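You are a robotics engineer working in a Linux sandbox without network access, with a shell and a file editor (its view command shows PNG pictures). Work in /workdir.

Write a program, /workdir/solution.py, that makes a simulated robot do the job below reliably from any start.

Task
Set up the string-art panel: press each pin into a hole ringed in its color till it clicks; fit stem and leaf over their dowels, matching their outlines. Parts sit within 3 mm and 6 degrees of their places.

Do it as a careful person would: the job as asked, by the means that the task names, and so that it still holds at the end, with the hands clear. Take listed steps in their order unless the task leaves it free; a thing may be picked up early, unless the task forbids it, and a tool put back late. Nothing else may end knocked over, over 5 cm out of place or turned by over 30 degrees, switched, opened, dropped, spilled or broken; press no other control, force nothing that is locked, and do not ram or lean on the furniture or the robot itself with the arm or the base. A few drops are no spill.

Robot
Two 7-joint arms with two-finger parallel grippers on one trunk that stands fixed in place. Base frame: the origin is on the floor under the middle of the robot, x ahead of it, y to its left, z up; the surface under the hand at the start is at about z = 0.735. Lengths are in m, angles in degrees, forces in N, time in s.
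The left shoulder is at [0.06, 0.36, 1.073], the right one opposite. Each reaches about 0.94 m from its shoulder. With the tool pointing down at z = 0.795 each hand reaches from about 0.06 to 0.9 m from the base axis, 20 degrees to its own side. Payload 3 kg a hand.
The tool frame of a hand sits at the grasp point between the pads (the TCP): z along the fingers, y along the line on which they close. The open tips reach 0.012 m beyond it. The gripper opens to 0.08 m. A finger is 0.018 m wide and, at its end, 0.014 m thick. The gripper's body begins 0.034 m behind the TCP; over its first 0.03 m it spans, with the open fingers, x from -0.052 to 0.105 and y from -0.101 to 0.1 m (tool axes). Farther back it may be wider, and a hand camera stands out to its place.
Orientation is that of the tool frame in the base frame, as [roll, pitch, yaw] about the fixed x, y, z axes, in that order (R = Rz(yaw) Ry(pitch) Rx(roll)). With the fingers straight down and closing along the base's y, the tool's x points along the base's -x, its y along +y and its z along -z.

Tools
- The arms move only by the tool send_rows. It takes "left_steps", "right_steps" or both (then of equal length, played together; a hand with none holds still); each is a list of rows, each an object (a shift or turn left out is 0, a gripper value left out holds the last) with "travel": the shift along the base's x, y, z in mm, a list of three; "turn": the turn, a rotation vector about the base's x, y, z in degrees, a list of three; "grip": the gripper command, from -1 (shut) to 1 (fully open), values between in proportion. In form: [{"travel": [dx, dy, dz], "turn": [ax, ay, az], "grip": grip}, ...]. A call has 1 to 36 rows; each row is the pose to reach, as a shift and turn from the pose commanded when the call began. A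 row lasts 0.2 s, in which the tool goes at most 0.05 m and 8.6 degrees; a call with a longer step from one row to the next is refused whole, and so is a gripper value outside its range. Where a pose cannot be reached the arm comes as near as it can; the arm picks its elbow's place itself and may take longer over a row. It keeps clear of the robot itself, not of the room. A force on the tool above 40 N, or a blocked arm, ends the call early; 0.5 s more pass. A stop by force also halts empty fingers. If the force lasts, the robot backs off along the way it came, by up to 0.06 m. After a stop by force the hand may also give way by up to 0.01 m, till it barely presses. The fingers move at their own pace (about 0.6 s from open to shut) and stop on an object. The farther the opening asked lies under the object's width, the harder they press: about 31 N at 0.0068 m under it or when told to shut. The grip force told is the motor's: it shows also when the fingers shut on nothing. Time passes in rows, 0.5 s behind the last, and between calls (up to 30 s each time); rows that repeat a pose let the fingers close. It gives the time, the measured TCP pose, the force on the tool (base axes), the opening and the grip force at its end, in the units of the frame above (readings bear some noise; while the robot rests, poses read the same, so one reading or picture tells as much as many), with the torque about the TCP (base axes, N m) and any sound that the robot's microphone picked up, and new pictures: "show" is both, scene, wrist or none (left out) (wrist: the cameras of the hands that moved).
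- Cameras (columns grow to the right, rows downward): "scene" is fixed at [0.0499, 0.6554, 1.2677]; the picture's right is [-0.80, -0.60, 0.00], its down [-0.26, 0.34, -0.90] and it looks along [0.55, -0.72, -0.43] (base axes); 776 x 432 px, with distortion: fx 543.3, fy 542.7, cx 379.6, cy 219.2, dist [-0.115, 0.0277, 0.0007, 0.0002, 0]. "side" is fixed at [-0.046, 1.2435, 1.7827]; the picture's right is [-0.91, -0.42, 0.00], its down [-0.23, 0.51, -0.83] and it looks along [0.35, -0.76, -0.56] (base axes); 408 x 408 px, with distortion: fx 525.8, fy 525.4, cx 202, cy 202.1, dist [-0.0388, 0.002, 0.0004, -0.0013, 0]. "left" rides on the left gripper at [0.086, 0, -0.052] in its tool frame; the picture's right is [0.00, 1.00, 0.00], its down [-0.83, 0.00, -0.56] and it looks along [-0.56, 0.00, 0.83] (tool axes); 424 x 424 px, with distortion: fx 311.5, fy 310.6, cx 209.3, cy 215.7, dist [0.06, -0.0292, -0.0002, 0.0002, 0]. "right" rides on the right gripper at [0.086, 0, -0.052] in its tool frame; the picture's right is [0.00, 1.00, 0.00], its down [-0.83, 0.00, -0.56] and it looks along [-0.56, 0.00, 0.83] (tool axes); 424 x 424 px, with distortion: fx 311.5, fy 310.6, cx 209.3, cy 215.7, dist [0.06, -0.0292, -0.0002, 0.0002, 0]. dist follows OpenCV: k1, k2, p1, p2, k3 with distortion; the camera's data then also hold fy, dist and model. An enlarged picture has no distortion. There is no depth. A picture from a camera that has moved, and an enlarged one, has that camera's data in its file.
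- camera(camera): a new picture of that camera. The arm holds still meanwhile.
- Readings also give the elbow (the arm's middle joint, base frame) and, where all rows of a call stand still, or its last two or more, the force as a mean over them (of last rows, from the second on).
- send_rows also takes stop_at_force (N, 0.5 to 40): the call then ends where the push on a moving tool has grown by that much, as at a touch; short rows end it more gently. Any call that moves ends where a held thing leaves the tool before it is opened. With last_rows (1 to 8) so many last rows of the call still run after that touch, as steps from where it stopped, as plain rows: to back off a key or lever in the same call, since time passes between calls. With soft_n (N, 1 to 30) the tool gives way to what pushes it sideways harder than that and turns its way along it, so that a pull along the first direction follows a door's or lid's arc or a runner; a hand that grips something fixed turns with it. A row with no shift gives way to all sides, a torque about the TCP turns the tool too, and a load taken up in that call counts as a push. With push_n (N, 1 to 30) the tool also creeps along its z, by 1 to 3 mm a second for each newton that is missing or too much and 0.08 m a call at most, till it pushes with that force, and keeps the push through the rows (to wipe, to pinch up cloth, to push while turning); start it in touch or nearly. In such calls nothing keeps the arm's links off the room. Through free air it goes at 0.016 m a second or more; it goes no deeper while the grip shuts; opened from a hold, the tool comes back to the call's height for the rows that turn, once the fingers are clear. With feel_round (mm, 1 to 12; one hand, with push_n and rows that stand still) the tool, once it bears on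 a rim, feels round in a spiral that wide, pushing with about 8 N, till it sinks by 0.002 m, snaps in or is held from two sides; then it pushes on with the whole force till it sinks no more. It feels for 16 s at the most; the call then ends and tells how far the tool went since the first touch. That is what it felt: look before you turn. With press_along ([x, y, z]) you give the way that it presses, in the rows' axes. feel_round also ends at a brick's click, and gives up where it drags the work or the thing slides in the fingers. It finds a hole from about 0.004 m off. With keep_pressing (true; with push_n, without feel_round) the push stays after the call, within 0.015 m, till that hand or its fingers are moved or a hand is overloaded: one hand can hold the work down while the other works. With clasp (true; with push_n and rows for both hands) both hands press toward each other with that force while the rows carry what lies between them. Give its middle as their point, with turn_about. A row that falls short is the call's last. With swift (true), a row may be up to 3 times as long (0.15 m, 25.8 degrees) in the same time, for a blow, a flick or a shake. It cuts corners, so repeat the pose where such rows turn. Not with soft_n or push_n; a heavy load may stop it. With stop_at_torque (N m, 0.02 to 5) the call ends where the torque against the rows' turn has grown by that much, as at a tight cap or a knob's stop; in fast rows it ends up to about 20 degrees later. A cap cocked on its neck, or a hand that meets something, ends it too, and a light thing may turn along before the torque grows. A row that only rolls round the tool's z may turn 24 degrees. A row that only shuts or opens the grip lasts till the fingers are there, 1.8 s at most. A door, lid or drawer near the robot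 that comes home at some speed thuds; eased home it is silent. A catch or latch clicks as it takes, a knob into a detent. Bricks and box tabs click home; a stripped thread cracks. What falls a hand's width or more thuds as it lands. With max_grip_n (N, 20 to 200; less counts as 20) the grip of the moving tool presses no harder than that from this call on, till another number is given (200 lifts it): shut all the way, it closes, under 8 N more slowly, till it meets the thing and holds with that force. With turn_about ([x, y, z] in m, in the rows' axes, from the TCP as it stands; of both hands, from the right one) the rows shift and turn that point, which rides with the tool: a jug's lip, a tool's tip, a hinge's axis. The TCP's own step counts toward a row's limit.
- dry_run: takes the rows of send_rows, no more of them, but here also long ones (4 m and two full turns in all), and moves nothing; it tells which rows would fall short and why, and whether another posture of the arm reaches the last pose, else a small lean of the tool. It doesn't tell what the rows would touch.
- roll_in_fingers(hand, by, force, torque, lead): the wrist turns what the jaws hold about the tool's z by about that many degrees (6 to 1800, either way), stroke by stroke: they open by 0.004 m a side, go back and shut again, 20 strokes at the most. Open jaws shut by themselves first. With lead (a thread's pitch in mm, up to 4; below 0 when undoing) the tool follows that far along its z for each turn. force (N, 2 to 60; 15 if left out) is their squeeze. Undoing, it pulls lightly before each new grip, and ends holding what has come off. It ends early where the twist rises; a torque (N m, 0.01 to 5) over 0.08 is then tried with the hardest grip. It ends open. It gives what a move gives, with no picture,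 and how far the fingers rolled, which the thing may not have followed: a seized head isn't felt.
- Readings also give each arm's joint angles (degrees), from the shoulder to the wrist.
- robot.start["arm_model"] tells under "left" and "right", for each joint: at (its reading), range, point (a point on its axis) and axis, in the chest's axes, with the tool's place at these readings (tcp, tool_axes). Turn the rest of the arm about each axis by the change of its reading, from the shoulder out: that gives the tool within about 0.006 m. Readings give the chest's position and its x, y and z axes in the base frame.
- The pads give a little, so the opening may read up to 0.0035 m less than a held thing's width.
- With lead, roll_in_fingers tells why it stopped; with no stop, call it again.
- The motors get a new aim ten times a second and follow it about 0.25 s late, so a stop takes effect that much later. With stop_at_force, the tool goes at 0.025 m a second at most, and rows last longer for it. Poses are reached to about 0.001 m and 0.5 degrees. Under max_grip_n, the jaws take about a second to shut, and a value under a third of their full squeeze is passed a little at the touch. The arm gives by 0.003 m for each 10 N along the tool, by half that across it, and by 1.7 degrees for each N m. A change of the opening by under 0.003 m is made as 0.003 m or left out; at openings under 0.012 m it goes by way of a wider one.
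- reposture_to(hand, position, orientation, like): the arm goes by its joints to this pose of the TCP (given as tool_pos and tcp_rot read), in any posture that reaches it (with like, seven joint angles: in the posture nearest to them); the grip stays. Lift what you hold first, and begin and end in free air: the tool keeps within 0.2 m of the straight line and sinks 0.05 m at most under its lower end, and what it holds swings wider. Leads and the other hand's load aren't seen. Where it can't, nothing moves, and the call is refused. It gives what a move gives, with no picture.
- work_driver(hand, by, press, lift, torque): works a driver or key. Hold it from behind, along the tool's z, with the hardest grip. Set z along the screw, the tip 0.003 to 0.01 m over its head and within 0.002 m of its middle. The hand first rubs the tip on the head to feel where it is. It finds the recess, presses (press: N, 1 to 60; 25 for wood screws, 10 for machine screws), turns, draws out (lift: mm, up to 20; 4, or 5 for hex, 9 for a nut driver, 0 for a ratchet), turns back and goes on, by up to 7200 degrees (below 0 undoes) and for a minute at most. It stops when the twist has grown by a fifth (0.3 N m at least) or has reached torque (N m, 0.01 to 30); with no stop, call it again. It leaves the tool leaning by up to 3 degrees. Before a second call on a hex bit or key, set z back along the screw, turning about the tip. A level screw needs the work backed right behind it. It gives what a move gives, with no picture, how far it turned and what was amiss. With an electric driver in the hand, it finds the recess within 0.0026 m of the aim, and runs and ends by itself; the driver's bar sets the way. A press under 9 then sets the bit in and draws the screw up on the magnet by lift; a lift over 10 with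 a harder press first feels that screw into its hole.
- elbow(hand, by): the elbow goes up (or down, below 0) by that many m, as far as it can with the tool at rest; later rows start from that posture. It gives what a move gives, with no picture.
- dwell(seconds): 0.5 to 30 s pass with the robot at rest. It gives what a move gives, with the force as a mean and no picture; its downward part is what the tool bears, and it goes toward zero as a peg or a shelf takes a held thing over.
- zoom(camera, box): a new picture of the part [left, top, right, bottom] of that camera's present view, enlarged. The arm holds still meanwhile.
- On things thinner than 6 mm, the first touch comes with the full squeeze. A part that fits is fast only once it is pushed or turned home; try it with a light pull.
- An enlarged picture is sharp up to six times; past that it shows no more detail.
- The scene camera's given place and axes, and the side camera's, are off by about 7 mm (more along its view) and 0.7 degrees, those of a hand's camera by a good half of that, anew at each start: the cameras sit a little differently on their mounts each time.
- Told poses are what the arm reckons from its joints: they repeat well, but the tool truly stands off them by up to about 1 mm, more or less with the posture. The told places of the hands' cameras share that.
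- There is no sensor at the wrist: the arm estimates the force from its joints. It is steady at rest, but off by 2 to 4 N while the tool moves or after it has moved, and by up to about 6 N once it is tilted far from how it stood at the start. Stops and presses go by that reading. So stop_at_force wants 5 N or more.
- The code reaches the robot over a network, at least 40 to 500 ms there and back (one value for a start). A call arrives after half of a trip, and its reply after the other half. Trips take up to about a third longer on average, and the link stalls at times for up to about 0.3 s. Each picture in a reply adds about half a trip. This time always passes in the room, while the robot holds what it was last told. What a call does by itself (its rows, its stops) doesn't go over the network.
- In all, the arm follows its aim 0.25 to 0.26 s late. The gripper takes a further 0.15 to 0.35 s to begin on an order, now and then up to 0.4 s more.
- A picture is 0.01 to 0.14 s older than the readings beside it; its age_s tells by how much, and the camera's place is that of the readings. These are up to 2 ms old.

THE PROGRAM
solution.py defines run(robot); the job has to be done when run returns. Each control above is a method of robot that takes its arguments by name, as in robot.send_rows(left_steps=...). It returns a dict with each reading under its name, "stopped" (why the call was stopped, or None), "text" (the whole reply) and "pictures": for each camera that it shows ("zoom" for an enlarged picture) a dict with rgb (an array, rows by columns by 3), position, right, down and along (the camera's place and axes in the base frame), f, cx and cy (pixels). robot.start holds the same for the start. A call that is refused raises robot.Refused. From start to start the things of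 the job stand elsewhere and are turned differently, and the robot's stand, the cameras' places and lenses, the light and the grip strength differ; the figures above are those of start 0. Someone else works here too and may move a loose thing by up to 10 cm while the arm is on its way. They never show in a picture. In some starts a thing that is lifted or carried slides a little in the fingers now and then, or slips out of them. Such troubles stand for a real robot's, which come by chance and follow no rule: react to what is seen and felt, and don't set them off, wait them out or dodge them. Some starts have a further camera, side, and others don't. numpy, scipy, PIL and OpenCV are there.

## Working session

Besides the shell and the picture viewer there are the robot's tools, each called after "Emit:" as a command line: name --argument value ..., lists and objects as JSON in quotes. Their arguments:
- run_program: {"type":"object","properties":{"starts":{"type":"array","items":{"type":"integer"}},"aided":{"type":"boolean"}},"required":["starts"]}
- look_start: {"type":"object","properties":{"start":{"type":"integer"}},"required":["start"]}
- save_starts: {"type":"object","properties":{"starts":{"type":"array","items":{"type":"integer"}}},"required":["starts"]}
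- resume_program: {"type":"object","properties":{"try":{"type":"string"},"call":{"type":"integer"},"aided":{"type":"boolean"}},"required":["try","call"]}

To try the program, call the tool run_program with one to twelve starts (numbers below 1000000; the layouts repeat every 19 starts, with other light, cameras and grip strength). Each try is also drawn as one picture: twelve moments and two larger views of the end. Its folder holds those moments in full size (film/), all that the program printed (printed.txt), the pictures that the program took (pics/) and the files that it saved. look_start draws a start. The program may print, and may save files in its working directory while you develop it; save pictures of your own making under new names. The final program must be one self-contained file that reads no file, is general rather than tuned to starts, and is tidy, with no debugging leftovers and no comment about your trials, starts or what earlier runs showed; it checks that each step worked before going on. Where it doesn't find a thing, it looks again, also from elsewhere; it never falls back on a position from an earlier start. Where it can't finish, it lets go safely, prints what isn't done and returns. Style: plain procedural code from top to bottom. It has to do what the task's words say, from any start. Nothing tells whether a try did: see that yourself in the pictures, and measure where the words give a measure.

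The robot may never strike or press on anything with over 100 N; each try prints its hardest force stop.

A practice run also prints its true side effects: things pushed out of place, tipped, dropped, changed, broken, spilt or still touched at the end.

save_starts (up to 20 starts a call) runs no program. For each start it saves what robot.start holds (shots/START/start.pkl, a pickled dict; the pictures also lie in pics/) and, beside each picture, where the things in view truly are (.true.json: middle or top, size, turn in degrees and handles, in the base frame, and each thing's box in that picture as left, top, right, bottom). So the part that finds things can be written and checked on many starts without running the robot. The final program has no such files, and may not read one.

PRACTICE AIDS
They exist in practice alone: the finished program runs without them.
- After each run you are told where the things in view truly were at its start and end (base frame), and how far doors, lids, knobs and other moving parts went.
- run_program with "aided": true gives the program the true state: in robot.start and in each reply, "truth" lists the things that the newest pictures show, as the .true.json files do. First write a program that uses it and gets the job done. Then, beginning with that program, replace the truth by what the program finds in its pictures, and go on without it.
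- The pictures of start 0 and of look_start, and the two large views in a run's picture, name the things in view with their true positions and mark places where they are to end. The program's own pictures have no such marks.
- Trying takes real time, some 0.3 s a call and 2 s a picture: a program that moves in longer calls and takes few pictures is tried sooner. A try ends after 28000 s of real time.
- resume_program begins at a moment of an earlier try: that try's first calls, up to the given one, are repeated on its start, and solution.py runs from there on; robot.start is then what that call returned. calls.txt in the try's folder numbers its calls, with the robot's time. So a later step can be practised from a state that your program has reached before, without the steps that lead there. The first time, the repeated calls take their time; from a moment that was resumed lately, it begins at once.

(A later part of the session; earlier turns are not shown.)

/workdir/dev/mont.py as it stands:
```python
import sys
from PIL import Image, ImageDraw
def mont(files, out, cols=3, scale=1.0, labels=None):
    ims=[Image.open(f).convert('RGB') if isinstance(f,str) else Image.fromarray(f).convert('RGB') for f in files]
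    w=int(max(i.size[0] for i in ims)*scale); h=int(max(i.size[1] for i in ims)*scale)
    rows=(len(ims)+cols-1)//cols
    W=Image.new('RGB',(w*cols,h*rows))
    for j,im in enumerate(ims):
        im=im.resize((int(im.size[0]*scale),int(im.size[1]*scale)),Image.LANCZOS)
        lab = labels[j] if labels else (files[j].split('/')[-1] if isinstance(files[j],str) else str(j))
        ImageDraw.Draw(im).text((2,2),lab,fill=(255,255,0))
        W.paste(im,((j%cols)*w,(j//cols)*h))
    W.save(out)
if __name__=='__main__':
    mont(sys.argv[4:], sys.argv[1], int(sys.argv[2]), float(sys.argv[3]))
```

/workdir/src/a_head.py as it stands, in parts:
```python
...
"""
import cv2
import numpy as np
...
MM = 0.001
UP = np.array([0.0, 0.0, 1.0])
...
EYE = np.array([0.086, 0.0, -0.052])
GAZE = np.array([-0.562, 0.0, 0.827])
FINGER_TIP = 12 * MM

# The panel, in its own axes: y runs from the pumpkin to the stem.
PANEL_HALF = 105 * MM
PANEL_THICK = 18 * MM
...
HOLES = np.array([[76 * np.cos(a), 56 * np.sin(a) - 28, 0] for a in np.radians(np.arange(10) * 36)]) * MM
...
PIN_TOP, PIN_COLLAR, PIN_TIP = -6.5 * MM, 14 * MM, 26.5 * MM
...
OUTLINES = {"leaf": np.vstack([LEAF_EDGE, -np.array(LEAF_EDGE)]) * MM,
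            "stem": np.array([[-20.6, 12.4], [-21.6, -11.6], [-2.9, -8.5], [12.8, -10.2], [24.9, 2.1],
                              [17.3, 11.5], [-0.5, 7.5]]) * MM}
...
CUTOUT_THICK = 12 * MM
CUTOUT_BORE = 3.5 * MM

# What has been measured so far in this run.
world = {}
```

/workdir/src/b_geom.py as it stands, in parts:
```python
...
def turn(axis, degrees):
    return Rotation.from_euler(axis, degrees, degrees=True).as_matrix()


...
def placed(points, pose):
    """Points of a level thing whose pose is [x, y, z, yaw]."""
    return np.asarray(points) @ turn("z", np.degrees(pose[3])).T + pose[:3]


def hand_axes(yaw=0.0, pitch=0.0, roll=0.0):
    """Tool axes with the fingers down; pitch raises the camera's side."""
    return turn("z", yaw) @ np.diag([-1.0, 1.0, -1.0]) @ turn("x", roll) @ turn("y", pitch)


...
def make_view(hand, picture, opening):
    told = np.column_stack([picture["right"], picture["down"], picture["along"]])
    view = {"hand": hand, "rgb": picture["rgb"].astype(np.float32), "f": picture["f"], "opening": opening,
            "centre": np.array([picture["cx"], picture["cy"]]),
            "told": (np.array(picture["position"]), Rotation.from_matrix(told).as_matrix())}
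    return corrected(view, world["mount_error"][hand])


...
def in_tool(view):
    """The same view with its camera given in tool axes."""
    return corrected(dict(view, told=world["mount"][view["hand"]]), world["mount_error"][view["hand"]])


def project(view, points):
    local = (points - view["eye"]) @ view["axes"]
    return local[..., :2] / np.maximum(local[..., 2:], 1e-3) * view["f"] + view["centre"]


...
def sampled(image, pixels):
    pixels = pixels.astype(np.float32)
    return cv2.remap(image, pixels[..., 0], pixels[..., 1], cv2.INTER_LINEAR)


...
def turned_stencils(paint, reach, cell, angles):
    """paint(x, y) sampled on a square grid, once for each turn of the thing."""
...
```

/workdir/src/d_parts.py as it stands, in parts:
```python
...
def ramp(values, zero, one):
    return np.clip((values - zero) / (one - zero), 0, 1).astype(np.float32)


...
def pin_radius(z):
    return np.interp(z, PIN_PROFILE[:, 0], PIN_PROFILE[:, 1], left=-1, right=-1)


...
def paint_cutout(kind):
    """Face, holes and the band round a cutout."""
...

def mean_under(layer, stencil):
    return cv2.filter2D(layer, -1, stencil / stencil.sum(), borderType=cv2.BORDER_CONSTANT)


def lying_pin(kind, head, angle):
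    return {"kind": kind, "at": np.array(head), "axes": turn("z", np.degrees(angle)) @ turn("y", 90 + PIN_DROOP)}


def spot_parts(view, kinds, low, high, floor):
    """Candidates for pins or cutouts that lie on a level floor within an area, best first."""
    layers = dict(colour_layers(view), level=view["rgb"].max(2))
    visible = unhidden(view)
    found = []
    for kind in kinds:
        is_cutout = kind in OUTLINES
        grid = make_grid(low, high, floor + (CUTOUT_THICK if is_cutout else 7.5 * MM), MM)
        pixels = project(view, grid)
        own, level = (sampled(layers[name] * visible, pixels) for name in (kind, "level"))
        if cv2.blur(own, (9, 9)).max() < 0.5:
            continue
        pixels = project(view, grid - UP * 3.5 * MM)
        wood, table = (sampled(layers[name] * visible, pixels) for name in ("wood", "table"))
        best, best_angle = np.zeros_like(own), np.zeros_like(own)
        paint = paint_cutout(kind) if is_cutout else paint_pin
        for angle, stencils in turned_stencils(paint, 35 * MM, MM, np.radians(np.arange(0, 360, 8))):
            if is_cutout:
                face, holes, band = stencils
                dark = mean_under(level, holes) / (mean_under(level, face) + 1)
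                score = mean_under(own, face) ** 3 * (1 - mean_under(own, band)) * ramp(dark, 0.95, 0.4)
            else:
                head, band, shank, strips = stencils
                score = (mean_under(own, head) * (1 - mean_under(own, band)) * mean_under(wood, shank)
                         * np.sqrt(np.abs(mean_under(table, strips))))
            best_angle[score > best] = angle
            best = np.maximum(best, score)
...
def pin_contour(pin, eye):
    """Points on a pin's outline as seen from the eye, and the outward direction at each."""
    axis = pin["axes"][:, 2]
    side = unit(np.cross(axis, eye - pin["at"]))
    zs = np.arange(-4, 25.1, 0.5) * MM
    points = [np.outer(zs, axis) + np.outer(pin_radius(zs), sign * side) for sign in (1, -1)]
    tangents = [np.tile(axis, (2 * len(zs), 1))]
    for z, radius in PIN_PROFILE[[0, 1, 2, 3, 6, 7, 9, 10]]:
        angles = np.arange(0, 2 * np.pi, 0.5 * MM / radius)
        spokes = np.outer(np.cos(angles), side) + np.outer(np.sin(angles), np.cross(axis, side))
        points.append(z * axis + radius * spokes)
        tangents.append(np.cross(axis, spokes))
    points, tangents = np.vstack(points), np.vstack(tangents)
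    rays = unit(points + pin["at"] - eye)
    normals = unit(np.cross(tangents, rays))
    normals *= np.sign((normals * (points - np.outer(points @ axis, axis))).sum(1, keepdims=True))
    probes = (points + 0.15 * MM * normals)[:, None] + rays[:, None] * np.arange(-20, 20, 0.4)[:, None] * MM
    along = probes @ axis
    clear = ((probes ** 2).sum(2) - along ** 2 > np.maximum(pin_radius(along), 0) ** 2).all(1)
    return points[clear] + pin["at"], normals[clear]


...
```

```bash
cd /workdir/src && python3 - <<'EOF'
s=open('d_parts.py').read()
a=s.index('def mean_under'); b=s.index('def lying_pin')
s=s[:a]+'''@functools.cache
def part_stencils(kind):
    """For each region of a part, a matrix that averages a 71 mm patch over it, one column for each turn."""
    paint = paint_cutout(kind) if kind in OUTLINES else paint_pin
    stack = np.array([stencil for _, stencil in turned_stencils(paint, 35 * MM, MM, SEARCH_TURNS)])
    stack = stack.reshape(stack.shape[:2] + (-1,)).transpose(1, 2, 0)
    return stack / stack.sum(1, keepdims=True)


def patches(layer, cells):
    windows = np.lib.stride_tricks.sliding_window_view(np.pad(layer, 35), (71, 71))
    return windows[cells].reshape(-1, 71 * 71)


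'''+s[b:]
a=s.index('        if cv2.blur(own'); b=s.index('            if is_cutout:\n                part')
s=s[:a]+'''        filled = cv2.blur(own, (9, 9))
        likely = filled * (1 - cv2.blur(own, (71, 71) if is_cutout else (23, 23))) * (filled > 0.5)
        cells = np.nonzero(likely > max(0.2, np.sort(likely, None)[-3000:][0]))
        if not len(cells[0]):
            continue
        own = patches(own, cells)
        if is_cutout:
            face, holes, band = part_stencils(kind)
            level = patches(level, cells)
            score = (own @ face) ** 3 * (1 - own @ band) * ramp(level @ holes / (level @ face + 1), 0.95, 0.4)
        else:
            head, band, shank, strips = part_stencils("pin")
            pixels = project(view, grid - UP * 3.5 * MM)
            wood, table = (patches(sampled(layers[name] * visible, pixels), cells) for name in ("wood", "table"))
            score = (own @ head) * (1 - own @ band) * (wood @ shank) * np.sqrt(table @ strips)
        best, best_angle = np.zeros_like(filled), np.zeros_like(filled)
        best[cells], best_angle[cells] = score.max(1), SEARCH_TURNS[score.argmax(1)]
        for i, j in np.argwhere((best > 0.25) & (best == ndimage.maximum_filter(best, 21))):
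'''+s[b:]
s=s.replace('''    probes = (points + 0.15 * MM * normals)[:, None] + rays[:, None] * np.arange(-20, 20, 0.4)[:, None] * MM
    along = probes @ axis
    clear = ((probes ** 2).sum(2) - along ** 2 > np.maximum(pin_radius(along), 0) ** 2).all(1)
''','''    probes, depths = points + 0.15 * MM * normals, np.arange(-16, 16, 0.5) * MM
    along = (probes @ axis)[:, None] + np.outer(rays @ axis, depths)
    squares = (probes ** 2).sum(1)[:, None] + 2 * np.outer((probes * rays).sum(1), depths) + depths ** 2
    clear = (squares - along ** 2 > np.maximum(pin_radius(along), 0) ** 2).all(1)
''')
open('d_parts.py','w').write(s)
s=open('a_head.py').read()
s=s.replace('import cv2','import functools\n\nimport cv2').replace('CUTOUT_BORE = 3.5 * MM\n','CUTOUT_BORE = 3.5 * MM\nSEARCH_TURNS = np.radians(np.arange(0, 360, 6))\n')
s=s.replace('FINGER_TIP = 12 * MM\n','FINGER_TIP = 12 * MM\nWIDE_OPEN = 80 * MM\nSIDE = {"left": 1, "right": -1}\n')
open('a_head.py','w').write(s)
EOF
cat > f_motion.py <<'EOF'
# ---------------------------------------------------------------- moving and looking

class Setback(Exception):
    """A step did not work out."""


def send(robot, hand, rows, **options):
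    world["reply"] = robot.send_rows(**{hand + "_steps": rows}, **options)
    return world["reply"]


def tool_pose(hand):
    reply = world["reply"]
    return np.array(reply[hand + "_tool_pos"]), turn("xyz", reply[hand + "_tcp_rot"])


def opening(hand):
    return world["reply"][hand + "_width"]


def force(hand):
    return np.array(world["reply"][hand + "_wrist_force"])


def hand_angles(axes, near_yaw):
    """Yaw, pitch and roll of tool axes, with the yaw counted from the nearest full turn."""
    yaw, roll, pitch = Rotation.from_matrix(axes @ np.diag([-1.0, 1.0, -1.0])).as_euler("ZXY", degrees=True)
    return np.array([near_yaw + (yaw - near_yaw + 180) % 360 - 180, pitch, -roll])


def tool_angles(hand):
    return hand_angles(tool_pose(hand)[1], world["yaw"][hand])


def row(start, position, angles):
    spin = Rotation.from_matrix(hand_axes(*angles) @ start[1].T).as_rotvec(degrees=True)
    return {"travel": ((position - start[0]) / MM).tolist(), "turn": spin.tolist()}


def move(robot, hand, position, angles=None, stride=30 * MM, pivot=(0, 0, 0), **options):
    """Move the tool so that the pivot (tool axes) goes in a straight line. Gives the last reply."""
    position = np.asarray(position, float)
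    angles = tool_angles(hand) if angles is None else np.asarray(angles, float)
    first = tool_angles(hand)
    start, goal = tool_pose(hand)[0] + hand_axes(*first) @ pivot, position + hand_axes(*angles) @ pivot
    count = int(max(np.linalg.norm(goal - start) / stride, np.abs(angles - first).sum() / 7.5)) + 1
    for shares in np.array_split(np.arange(1, count + 1) / count, (count + 21) // 22):
        rows = []
        for share in shares:
            between = first + (angles - first) * share
            rows.append(row(tool_pose(hand), start + (goal - start) * share - hand_axes(*between) @ pivot, between))
        reply = send(robot, hand, rows + rows[-1:], **options)
        world["yaw"][hand] = tool_angles(hand)[0]
        if reply["stopped"]:
            break
    return reply


def go(robot, hand, position, angles=None, **options):
    """Move through free air and make sure that the tool got there."""
    reply = move(robot, hand, position, angles, **options)
    if np.linalg.norm(tool_pose(hand)[0] - position) > 4 * MM:
        raise Setback(f"the {hand} hand fell short ({reply['stopped']})")


def set_opening(robot, hand, width):
    return send(robot, hand, [{"grip": float(np.clip(2 * width / WIDE_OPEN - 1, -1, 1))}] * 2)


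def look(robot, hand, at=None, radius=None):
    """A picture of a hand's camera: all of it, or enlarged round a point."""
    size = world["lens"][hand]["size"]
    box = [0, 0, size, size]
    if at is not None:
        position, axes = tool_pose(hand)
        view = in_tool(dict(world["lens"][hand], hand=hand))
        local = axes.T @ (at - position)
        half = int(np.clip(radius * view["f"] / ((local - view["eye"]) @ view["axes"][:, 2]), size / 12, size / 2))
        u, v = np.clip(project(view, local), half, size - half).astype(int).tolist()
        box = [u - half, v - half, u + half, v + half]
    return make_view(hand, robot.zoom(camera=hand, box=box)["pictures"]["zoom"], opening(hand))


def gazing_at(point, distance, angles):
    """Tool position from which the camera looks straight at a point."""
    return point - hand_axes(*angles) @ (EYE + GAZE * distance)


def begin(robot):
    world.clear()
    world.update(reply=robot.start, table=0.735, yaw={}, lens={}, mount={}, mount_error={})
    for hand in SIDE:
        picture = robot.start["pictures"][hand]
        position, axes = tool_pose(hand)
        world["yaw"][hand] = 0.0
        world["mount_error"][hand] = np.zeros(6)
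        view = make_view(hand, picture, opening(hand))
        world["mount"][hand] = (axes.T @ (view["eye"] - position), axes.T @ view["axes"])
        world["lens"][hand] = {"f": view["f"], "centre": view["centre"], "size": len(view["rgb"])}


EOF
cd ../dev && cat > spy.py <<'EOF'
# ---- development wrapper (never part of the final program)
import pickle, time, traceback
DEVLOG = []
def note(*a):
    with open('notes.txt','a') as f: print(*a, file=f)
class Spy:
    def __init__(s, robot): s.robot=robot; s.start=robot.start; s.Refused=robot.Refused; s.n=0
    def __getattr__(s, name):
        def call(**kw):
            r=getattr(s.robot,name)(**kw); s.n+=1
            who='/'.join(f.name for f in traceback.extract_stack()[:-1] if f.name in globals() and f.name not in ('send','run','dev_run','move','go'))
            if name=='send_rows':
                for h in ('left','right'):
                    if h+'_steps' in kw:
                        extra={k:v for k,v in r.items() if not k.startswith(('left','right','chest')) and k not in ('text','clock','pictures','truth') and v is not None}
                        note(s.n,r['clock'],who,h[0].upper(),len(kw[h+'_steps']),r[h+'_tool_pos'],hand_angles(turn('xyz',r[h+'_tcp_rot']),0).round(1).tolist(),'F',r[h+'_wrist_force'],'w',r[h+'_width'],r[h+'_gripper_force'],'q',[round(q) for q in r[h+'_joint angles']],extra or '')
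            elif name=='zoom':
                DEVLOG.append(dict(n=s.n,who=who,hand=kw['camera'],pic=r['pictures']['zoom'],truth=r.get('truth'),world=pickle.dumps({k:(v if k!='reply' else {a:b for a,b in v.items() if a!='pictures'}) for k,v in world.items() if k not in ('free','views')})))
                note(s.n,who,'zoom',kw['camera'],kw['box'])
            else: note(s.n,who,name,r['text'][:200].replace('\n',' | '))
            return r
        return call
_fit_part=fit_part
def fit_part(views,guess,spread,reach=3*MM):
    p=_fit_part(views,guess,spread,reach)
    note('   fit',p['kind'],(p['at']*1000).round(1).tolist(),'ax',p['axes'][:,0 if p['kind'] in OUTLINES else 2].round(3).tolist(),'d',((p['at']-guess['at'])*1000).round(1).tolist(),'m %.2f'%p['match'])
    return p
dev_run=run
def run(robot):
    t=time.time()
    try: dev_run(Spy(robot))
    finally:
        pickle.dump(DEVLOG,open('log.pkl','wb')); note('real time',time.time()-t)
EOF
cat > build.sh <<'EOF'
#!/bin/bash
# build.sh [dev|final] [extra files]
cd /workdir; mode=$1; shift
cat src/*.py "$@" > solution.py
[ "$mode" = dev ] && cat dev/spy.py >> solution.py
python3 -c "import ast;ast.parse(open('solution.py').read())"
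EOF
chmod +x build.sh
cat > x1.py <<'EOF'
def run(robot):
    begin(robot)
    world['mount_error']={'right':np.array([-2.6e-3,-3.5e-3,2.9e-3,*np.radians([0.35,0,-0.1])]),'left':np.array([3.3e-3,2.8e-3,10.7e-3,*np.radians([0.2,0,0.4])])}
    panel=np.array([0.5681,-0.0903,0.753,np.radians(-90.05)])
    go(robot,'left',[0.5,0.15,0.93],[-90,-90,0]); set_opening(robot,'left',0.03)
    for (xy,kind,sgn,k) in (([0.397,-0.206],'white',1,1),([0.418,-0.082],'white',-1,5)):
        c=np.array(xy+[0.741])
        go(robot,'right',gazing_at(c,0.25,[0,30,0]),[0,30,0])
        v=look(robot,'right',c,0.05)
        pin=fit_part([v],spot_parts(v,[kind],c-0.05,c+0.05,0.735)[0],[3,3,.2,1,1,10],2*MM)
        a=np.degrees(np.arctan2(pin['axes'][1,2],pin['axes'][0,2]))
        yaw=(a+(180 if sgn>0 else 0)+100)%360-100
        set_opening(robot,'right',0.028)
        p=np.append(pin['at'][:2],0.735+0.0135)
        go(robot,'right',p+UP*0.03,[yaw,0,0])
        v=look(robot,'right',c,0.03)
        pin=fit_part([v],pin,[3,3,.2,1,1,10],2*MM)
        p=np.append(pin['at'][:2],0.735+0.0135)
        move(robot,'right',p,[yaw,0,0],stop_at_force=7)
        set_opening(robot,'right',0)
        P,R=tool_pose('right'); held=dict(pin,at=R.T@(pin['at']-P),axes=R.T@pin['axes'])
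        go(robot,'right',p+UP*0.08)
        def inhand(held):
            P,R=tool_pose('right')
            v=in_tool(look(robot,'right',P+R@(held['at']+held['axes'][:,2]*0.01),0.022))
            return fit_part([v],held,[3,1,3,5,15,5],2*MM)
        held=inhand(held)
        psi=np.degrees(np.arctan2(held['axes'][0,2],held['axes'][2,2]))
        p1,p2=(-5,-5+psi) if psi<0 else (-5-psi,-5)
        H=np.array([0.5,-0.05,0.91])
        R1=hand_axes(90,p1,0)
        go(robot,'right',H-R1@held['at']+UP*0.0,[90,0,0])
        go(robot,'right',H-R1@held['at'],[90,p1,0])
        P,R=tool_pose('right'); w=dict(held,at=P+R@held['at'],axes=R@held['axes'])
        aL=[-90,-90,0]; RL=hand_axes(*aL)
        def target(w):
            ax=w['axes'][:,2]; loc=RL.T@ax
            return w['at']+ax*(PIN_COLLAR+1.5*MM+9*MM*(abs(loc[0])+abs(loc[2])))-RL[:,2]*3*MM
        go(robot,'left',target(w)+[0,0.03,0],aL)
        look(robot,'left'); v=look(robot,'left',w['at']+w['axes'][:,2]*0.01,0.022)
        w2=fit_part([v],w,[3,3,3,5,5,5],2*MM)
        v2=look(robot,'right',w['at']+w['axes'][:,2]*0.01,0.022)
        w2=fit_part([v2],w,[3,3,3,5,5,5],2*MM)
        w2=fit_part([v,v2],w,[3,3,3,5,5,5],2*MM)
        move(robot,'left',target(w2),aL,stride=0.01)
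        set_opening(robot,'left',0)
        robot.camera(camera='scene')
        set_opening(robot,'right',0.026)
        R2=hand_axes(90,p2,0); seat=np.array([0,0,5*MM])
        move(robot,'right',w['at']-R2@seat,[90,p2,0],pivot=seat)
        v=look(robot,'left',w['at']+w['axes'][:,2]*0.01,0.022); v2=look(robot,'right',w['at']+w['axes'][:,2]*0.01,0.022)
        w3=fit_part([v],w2,[3,3,3,5,5,5],2*MM); w3=fit_part([v2],w2,[3,3,3,5,5,5],2*MM); w3=fit_part([v,v2],w2,[3,3,3,5,5,5],2*MM)
        set_opening(robot,'right',0)
        robot.camera(camera='scene')
        set_opening(robot,'left',0.03)
        go(robot,'left',tool_pose('left')[0]+[0,0.03,0],aL)
        go(robot,'left',[0.5,0.22,0.93],aL)
        hole=placed(HOLES,panel)[k]
        go(robot,'right',H,[0,0,0])
        go(robot,'right',hole+UP*0.06,[0,0,0])
        held=inhand(dict(held,at=seat,axes=np.eye(3)))
        psi=np.degrees(np.arctan2(held['axes'][0,2],held['axes'][2,2]))
        ang=[0,-psi,0]; tip=hand_axes(*ang)@(held['at']+held['axes'][:,2]*PIN_TIP)
        go(robot,'right',hole-tip+UP*0.004,ang); go(robot,'right',hole-tip+UP*0.003,ang)
        held=inhand(held)
        move(robot,'right',hole-tip-UP*0.003,ang,stride=0.001,stop_at_force=8)
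        look(robot,'right',hole,0.02)
        for i in range(20):
            r=send(robot,'right',[{'travel':[0,0,-1]}]*2)
            if r['stopped'] or force('right')[2]>30: break
        look(robot,'right',hole+UP*0.01,0.02)
        set_opening(robot,'right',0.028)
        go(robot,'right',tool_pose('right')[0]+UP*0.03)
        look(robot,'right',hole+UP*0.01,0.02)
        go(robot,'right',tool_pose('right')[0]+UP*0.06)
EOF
./build.sh dev dev/x1.py
```

```text
(no output)
```

Emit:
run_program --starts '[0]' --aided true

```text
start 0: the program crashed; ended at 81 s after 61 calls; force stops 0; side effects: none; picture: runs/006_start0/film.png
truly, at the start (base frame, m): string-art panel middle [0.568, -0.09, 0.749], turned -90.0 degrees; stem cutout middle [0.516, -0.284, 0.741], turned 75.0 degrees; leaf cutout middle [0.705, -0.32, 0.741], turned 12.0 degrees; string pin middle [0.375, 0.014, 0.741], turned 87.0 degrees; string pin middle [0.44, 0.006, 0.741], turned -77.0 degrees; string pin middle [0.417, 0.141, 0.741], turned -123.0 degrees; string pin middle [0.705, 0.035, 0.741], turned 90.0 degrees; string pin middle [0.698, -0.228, 0.741], turned 127.0 degrees; string pin middle [0.398, 0.061, 0.741], turned 176.0 degrees; string pin middle [0.47, 0.148, 0.741], turned -163.0 degrees; string pin middle [0.418, -0.082, 0.741], turned -122.0 degrees; string pin middle [0.736, 0.02, 0.741], turned 137.0 degrees; string pin middle [0.397, -0.206, 0.741], turned 163.0 degrees; pumpkin plaque middle [0.654, 0.201, 0.743], turned -10.0 degrees; floss pack middle [0.553, 0.202, 0.743], turned 7.0 degrees; kit box right front ear middle [0.661, 0.341, 0.736], turned to -0.0 degrees (shut 90.0, open 0.0)
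truly, at the end (base frame, m): string-art panel middle [0.568, -0.09, 0.749], turned -90.0 degrees; stem cutout middle [0.516, -0.284, 0.741], turned 75.0 degrees; leaf cutout middle [0.705, -0.32, 0.741], turned 12.0 degrees; string pin middle [0.375, 0.014, 0.741], turned 87.0 degrees; string pin middle [0.44, 0.006, 0.741], turned -77.0 degrees; string pin middle [0.417, 0.141, 0.741], turned -123.0 degrees; string pin middle [0.705, 0.035, 0.741], turned 90.0 degrees; string pin middle [0.698, -0.228, 0.741], turned 127.0 degrees; string pin middle [0.398, 0.061, 0.741], turned 176.0 degrees; string pin middle [0.47, 0.148, 0.741], turned -163.0 degrees; string pin middle [0.418, -0.082, 0.741], turned -122.0 degrees; string pin middle [0.736, 0.02, 0.741], turned 137.0 degrees; string pin middle [0.572, -0.152, 0.758], turned -169.0 degrees; nail tin middle [0.458, 0.2, 0.743], turned -6.0 degrees; floss pack middle [0.553, 0.202, 0.743], turned 7.0 degrees; kit box inner wall middle [0.558, 0.281, 0.736], turned to -0.0 degrees (shut 90.0, open 0.0)
truly, parts that move: kit box right front ear turns from 90 (shut) to 0 (open) degrees: -0 at the start, -0 to -0 on the way, -0 at the end; kit box inner wall turns from 90 (shut) to 0 (open) degrees: -0 at the start, -0 to -0 on the way, -0 at the end
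Traceback (most recent call last):
  File "solution.py", line 645, in run
    try: dev_run(Spy(robot))
         ~~~~~~~^^^^^^^^^^^^
  File "solution.py", line 612, in run
    go(robot,'right',tool_pose('right')[0]+UP*0.03)
    ~~^^^^^^^^^^^^^^^^^^^^^^^^^^^^^^^^^^^^^^^^^^^^^
  File "solution.py", line 501, in go
    raise Setback(f"the {hand} hand fell short ({reply['stopped']})")
<run_path>.Setback: the right hand fell short (None)
```

```bash
cd /workdir/runs/006_start0; cut -c1-230 notes.txt | sed 's/, /,/g'; python3 ../../dev/mont.py /tmp/a.png 5 0.75 $(ls pics/*zoom.png);  python3 ../../dev/mont.py /tmp/b.png 2 1 $(ls pics/*scene.png | tail -2)
```

```text
1 3.4  L 14 [0.5725,0.1938,0.9611] [-46.9,-46.8,-0.0] F [0.4,-1.5,-2.0] w 0.0799 0.0 q [-5,2,24,139,102,19,-123] 
2 6.6  L 13 [0.4998,0.1502,0.9301] [-90.0,-90.1,0.1] F [-1.0,0.4,-3.1] w 0.0799 0.0 q [-15,22,16,138,88,85,-158] 
3 8.4 set_opening L 2 [0.4998,0.1502,0.9301] [-90.0,-90.0,0.1] F [-0.9,0.4,-3.2] w 0.0302 0.1 q [-15,22,16,138,88,85,-158] 
4 10.4  R 7 [0.4269,-0.206,0.9021] [-0.1,30.0,0.2] F [-0.4,0.3,1.8] w 0.0799 0.0 q [10,7,9,136,9,67,14] 
5 look zoom right [150,159,276,285]
   fit white [400.7,-215.0,742.5] ax [-0.348,0.925,-0.153] d [0.7,0.0,0.0] m 0.76
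6 12.6 set_opening R 2 [0.4269,-0.2062,0.9023] [-0.1,30.0,0.1] F [-0.2,0.5,2.0] w 0.0275 0.1 q [10,7,9,136,9,66,14] 
7 16.2  R 15 [0.4011,-0.2152,0.7786] [-69.1,-0.1,-0.0] F [1.1,0.5,-0.1] w 0.0275 0.0 q [31,15,-5,159,10,6,85] 
8 look zoom right [133,179,297,343]
   fit white [400.4,-215.0,742.5] ax [-0.347,0.923,-0.166] d [-0.4,-0.0,0.0] m 0.84
9 18.4  R 3 [0.4006,-0.2146,0.748] [-69.6,-0.1,-0.0] F [-0.5,0.9,0.9] w 0.0275 0.1 q [27,22,-1,157,13,1,83] 
10 19.8 set_opening R 2 [0.4005,-0.2147,0.7481] [-69.6,-0.1,-0.0] F [-0.5,0.9,1.2] w 0.0128 31.0 q [27,21,-1,157,13,1,83] 
11 21.2  R 4 [0.4001,-0.2147,0.8289] [-69.6,-0.1,-0.0] F [-0.4,0.0,-1.7] w 0.0128 30.7 q [37,3,-13,161,2,16,91] 
12 look zoom right [140,258,294,412]
   fit white [-1.2,-0.3,6.3] ax [0.984,-0.008,0.181] d [-1.0,-0.1,0.7] m 0.81
13 26.6  R 23 [0.5003,-0.057,0.9092] [89.8,0.1,-0.1] F [1.4,0.1,0.7] w 0.0128 30.8 q [29,12,6,130,-2,39,-54] 
14 29.9  R 13 [0.4994,-0.0561,0.9093] [89.9,-84.5,0.3] F [3.0,0.6,-1.1] w 0.0128 31.6 q [-5,24,20,135,98,72,-159] 
15 31.9  L 7 [0.4995,-0.0145,0.8845] [-90.0,-90.1,0.2] F [-1.9,0.9,-4.1] w 0.0302 0.0 q [-2,34,25,128,104,71,-164] 
16 look zoom left [0,0,424,424]
17 look zoom left [148,245,262,359]
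   fit white [499.2,-52.0,911.5] ax [0.008,0.01,-1.0] d [-0.5,-2.3,1.6] m 0.66
18 look zoom right [140,258,292,410]
   fit white [499.4,-49.9,909.7] ax [0.015,0.095,-0.995] d [-0.3,-0.3,-0.2] m 0.77
   fit white [499.4,-50.3,909.0] ax [0.01,0.064,-0.998] d [-0.3,-0.6,-0.9] m 0.64
19 34.1  L 5 [0.4998,-0.0461,0.8837] [-90.0,-89.9,-0.1] F [-2.1,1.4,-2.9] w 0.0302 0.0 q [1,36,26,125,106,69,-164] 
20 35.5 set_opening L 2 [0.4994,-0.0461,0.8838] [-90.1,-89.8,-0.2] F [-3.8,0.6,-3.1] w 0.0047 30.9 q [1,36,26,125,106,69,-165] 
21  camera taken
22 37.1 set_opening R 2 [0.4995,-0.056,0.9091] [89.9,-84.4,0.3] F [2.3,0.8,-0.6] w 0.0257 0.0 q [-5,24,20,135,98,72,-159] 
23 40.1  R 12 [0.4998,-0.0498,0.9149] [90.2,-5.1,-0.2] F [0.0,1.3,0.8] w 0.0257 0.0 q [25,11,10,131,4,36,-59] 
24 look zoom left [131,278,277,424]
25 look zoom right [149,263,285,399]
   fit white [500.0,-50.4,909.5] ax [0.007,0.05,-0.999] d [0.6,-0.1,0.5] m 0.22
   fit white [500.2,-51.0,909.4] ax [0.009,0.043,-0.999] d [0.8,-0.7,0.4] m 0.62
   fit white [500.2,-50.6,909.2] ax [0.024,0.044,-0.999] d [0.8,-0.3,0.2] m 0.42
26 41.9 set_opening R 2 [0.4999,-0.0498,0.9149] [90.2,-5.1,-0.2] F [1.2,1.7,1.0] w 0.013 30.9 q [25,11,10,131,4,35,-60] 
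27  camera taken
28 43.5 set_opening L 2 [0.4996,-0.0461,0.8837] [-90.1,-89.8,-0.2] F [-1.8,1.0,-4.2] w 0.0297 0.1 q [1,36,26,125,106,69,-165] 
29 44.7  L 3 [0.5,-0.0159,0.8843] [-89.9,-90.0,-0.0] F [-1.2,1.0,-4.1] w 0.0297 0.0 q [-2,34,25,128,104,71,-164] 
30 47.3  L 10 [0.4995,0.2198,0.9302] [-89.9,-90.0,-0.0] F [-2.0,1.2,-3.6] w 0.0297 0.1 q [-20,22,11,137,79,90,-158] 
31 50.8  R 14 [0.4996,-0.0501,0.9105] [0.1,-0.1,0.1] F [-1.4,0.3,0.1] w 0.013 30.7 q [35,12,0,130,0,39,35] 
32 52.8  R 7 [0.5731,-0.1523,0.8129] [-0.3,0.0,0.2] F [-0.2,-0.6,0.3] w 0.013 31.2 q [27,26,-5,126,4,28,20] 
33 look zoom right [149,264,285,400]
   fit white [-0.0,-0.4,6.9] ax [0.069,-0.014,0.998] d [-0.0,-0.4,1.9] m 0.65
34 54.0  R 2 [0.5725,-0.1506,0.7906] [0.0,-3.9,-0.1] F [-0.8,1.2,0.5] w 0.013 30.7 q [28,29,-5,128,3,20,21] 
35 55.0  R 2 [0.5723,-0.1507,0.7894] [0.0,-3.9,-0.1] F [-0.6,1.9,1.1] w 0.013 30.7 q [28,29,-5,128,3,20,21] 
36 look zoom right [149,259,283,393]
   fit white [0.2,-0.4,6.7] ax [0.066,-0.012,0.998] d [0.3,-0.0,-0.2] m 0.68
37 57.2  R 7 [0.573,-0.1514,0.7838] [0.0,-3.9,-0.1] F [-0.4,0.8,2.2] w 0.013 31.3 q [28,30,-5,128,3,19,20] 
38 look zoom right [160,235,270,345]
39 58.4  R 2 [0.5732,-0.1514,0.7829] [0.0,-3.9,-0.1] F [-0.7,1.0,4.1] w 0.013 31.3 q [28,30,-5,128,3,19,20] 
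40 59.4  R 2 [0.573,-0.1513,0.7822] [0.0,-3.9,-0.1] F [-0.6,0.8,4.2] w 0.013 30.9 q [28,30,-5,128,3,19,20] 
41 60.4  R 2 [0.5729,-0.1516,0.7816] [0.0,-3.9,-0.1] F [-0.9,0.8,5.0] w 0.013 30.8 q [28,30,-5,128,3,19,20] 
42 61.4  R 2 [0.5731,-0.1514,0.7806] [0.0,-3.9,-0.1] F [-0.2,1.1,4.3] w 0.013 31.3 q [28,30,-5,127,3,19,20] 
43 62.4  R 2 [0.573,-0.1514,0.7797] [0.0,-3.9,-0.1] F [-0.9,1.0,4.8] w 0.013 31.6 q [28,30,-5,127,3,19,20] 
44 63.4  R 2 [0.573,-0.1514,0.7794] [0.0,-3.9,-0.1] F [-1.4,0.8,6.3] w 0.013 30.5 q [28,30,-5,127,3,19,20] 
45 64.4  R 2 [0.573,-0.1516,0.7787] [0.0,-3.9,-0.1] F [-1.7,0.4,7.8] w 0.013 30.8 q [28,31,-5,127,3,19,20] 
46 65.5  R 2 [0.5731,-0.1516,0.7786] [0.0,-3.9,-0.1] F [-2.1,0.2,9.0] w 0.013 30.5 q [28,31,-5,127,3,19,20] 
47 66.5  R 2 [0.5732,-0.1516,0.7781] [0.0,-4.1,-0.2] F [-0.7,1.0,10.7] w 0.013 31.2 q [28,31,-5,127,4,18,20] 
48 67.5  R 2 [0.5734,-0.1515,0.7773] [0.0,-3.9,-0.1] F [-2.1,-0.9,12.4] w 0.013 30.7 q [28,31,-5,127,4,18,20] 
49 68.5  R 2 [0.5732,-0.1515,0.7761] [0.0,-4.0,-0.2] F [-0.7,-0.1,10.1] w 0.013 30.6 q [28,31,-5,127,4,18,20] 
50 69.5  R 2 [0.5732,-0.1517,0.7744] [0.0,-3.9,-0.1] F [-2.6,-0.7,8.8] w 0.013 31.0 q [28,31,-5,127,4,18,20] {'heard': 'snap'}
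51 70.5  R 2 [0.5732,-0.1517,0.7742] [0.0,-4.0,-0.2] F [-1.2,0.5,9.1] w 0.013 30.8 q [28,31,-5,127,4,18,20] 
52 71.5  R 2 [0.5734,-0.1515,0.7737] [0.0,-4.1,-0.2] F [-1.5,0.0,10.6] w 0.013 30.8 q [28,31,-5,127,4,18,20] 
53 72.5  R 2 [0.5735,-0.1515,0.7736] [0.0,-4.0,-0.2] F [-2.0,-0.1,11.5] w 0.013 30.8 q [28,31,-5,127,4,18,20] 
54 73.5  R 2 [0.5738,-0.1515,0.7734] [0.0,-4.1,-0.2] F [-1.2,-1.7,13.2] w 0.013 31.2 q [28,31,-5,127,4,18,20] 
55 74.5  R 2 [0.574,-0.1517,0.773] [0.0,-4.2,-0.2] F [-2.8,-2.3,15.5] w 0.013 30.7 q [28,32,-5,127,4,18,20] 
56 75.6  R 2 [0.574,-0.1517,0.7728] [0.0,-4.2,-0.2] F [-3.5,-2.5,17.5] w 0.013 30.9 q [28,32,-5,127,4,18,20] 
57 76.6  R 2 [0.5742,-0.1516,0.7726] [-0.1,-4.2,-0.0] F [-4.4,-3.3,20.1] w 0.013 31.0 q [28,32,-5,127,3,18,21] 
58 77.6  R 2 [0.5742,-0.1516,0.7726] [-0.1,-4.2,-0.0] F [-4.2,-3.1,20.0] w 0.013 31.0 q [28,32,-5,127,3,18,21] 
59 look zoom right [151,278,283,410]
60 80.0 set_opening R 2 [0.5736,-0.1519,0.7726] [0.0,-4.2,-0.0] F [-0.3,0.2,0.4] w 0.0279 0.0 q [28,32,-5,127,3,18,21] 
61 81.2  R 3 [0.5727,-0.1517,0.7935] [-0.1,-4.2,-0.0] F [1.1,0.6,1.1] w 0.0279 0.0 q [28,28,-6,128,3,20,21] 
real time 61.27240467071533
```

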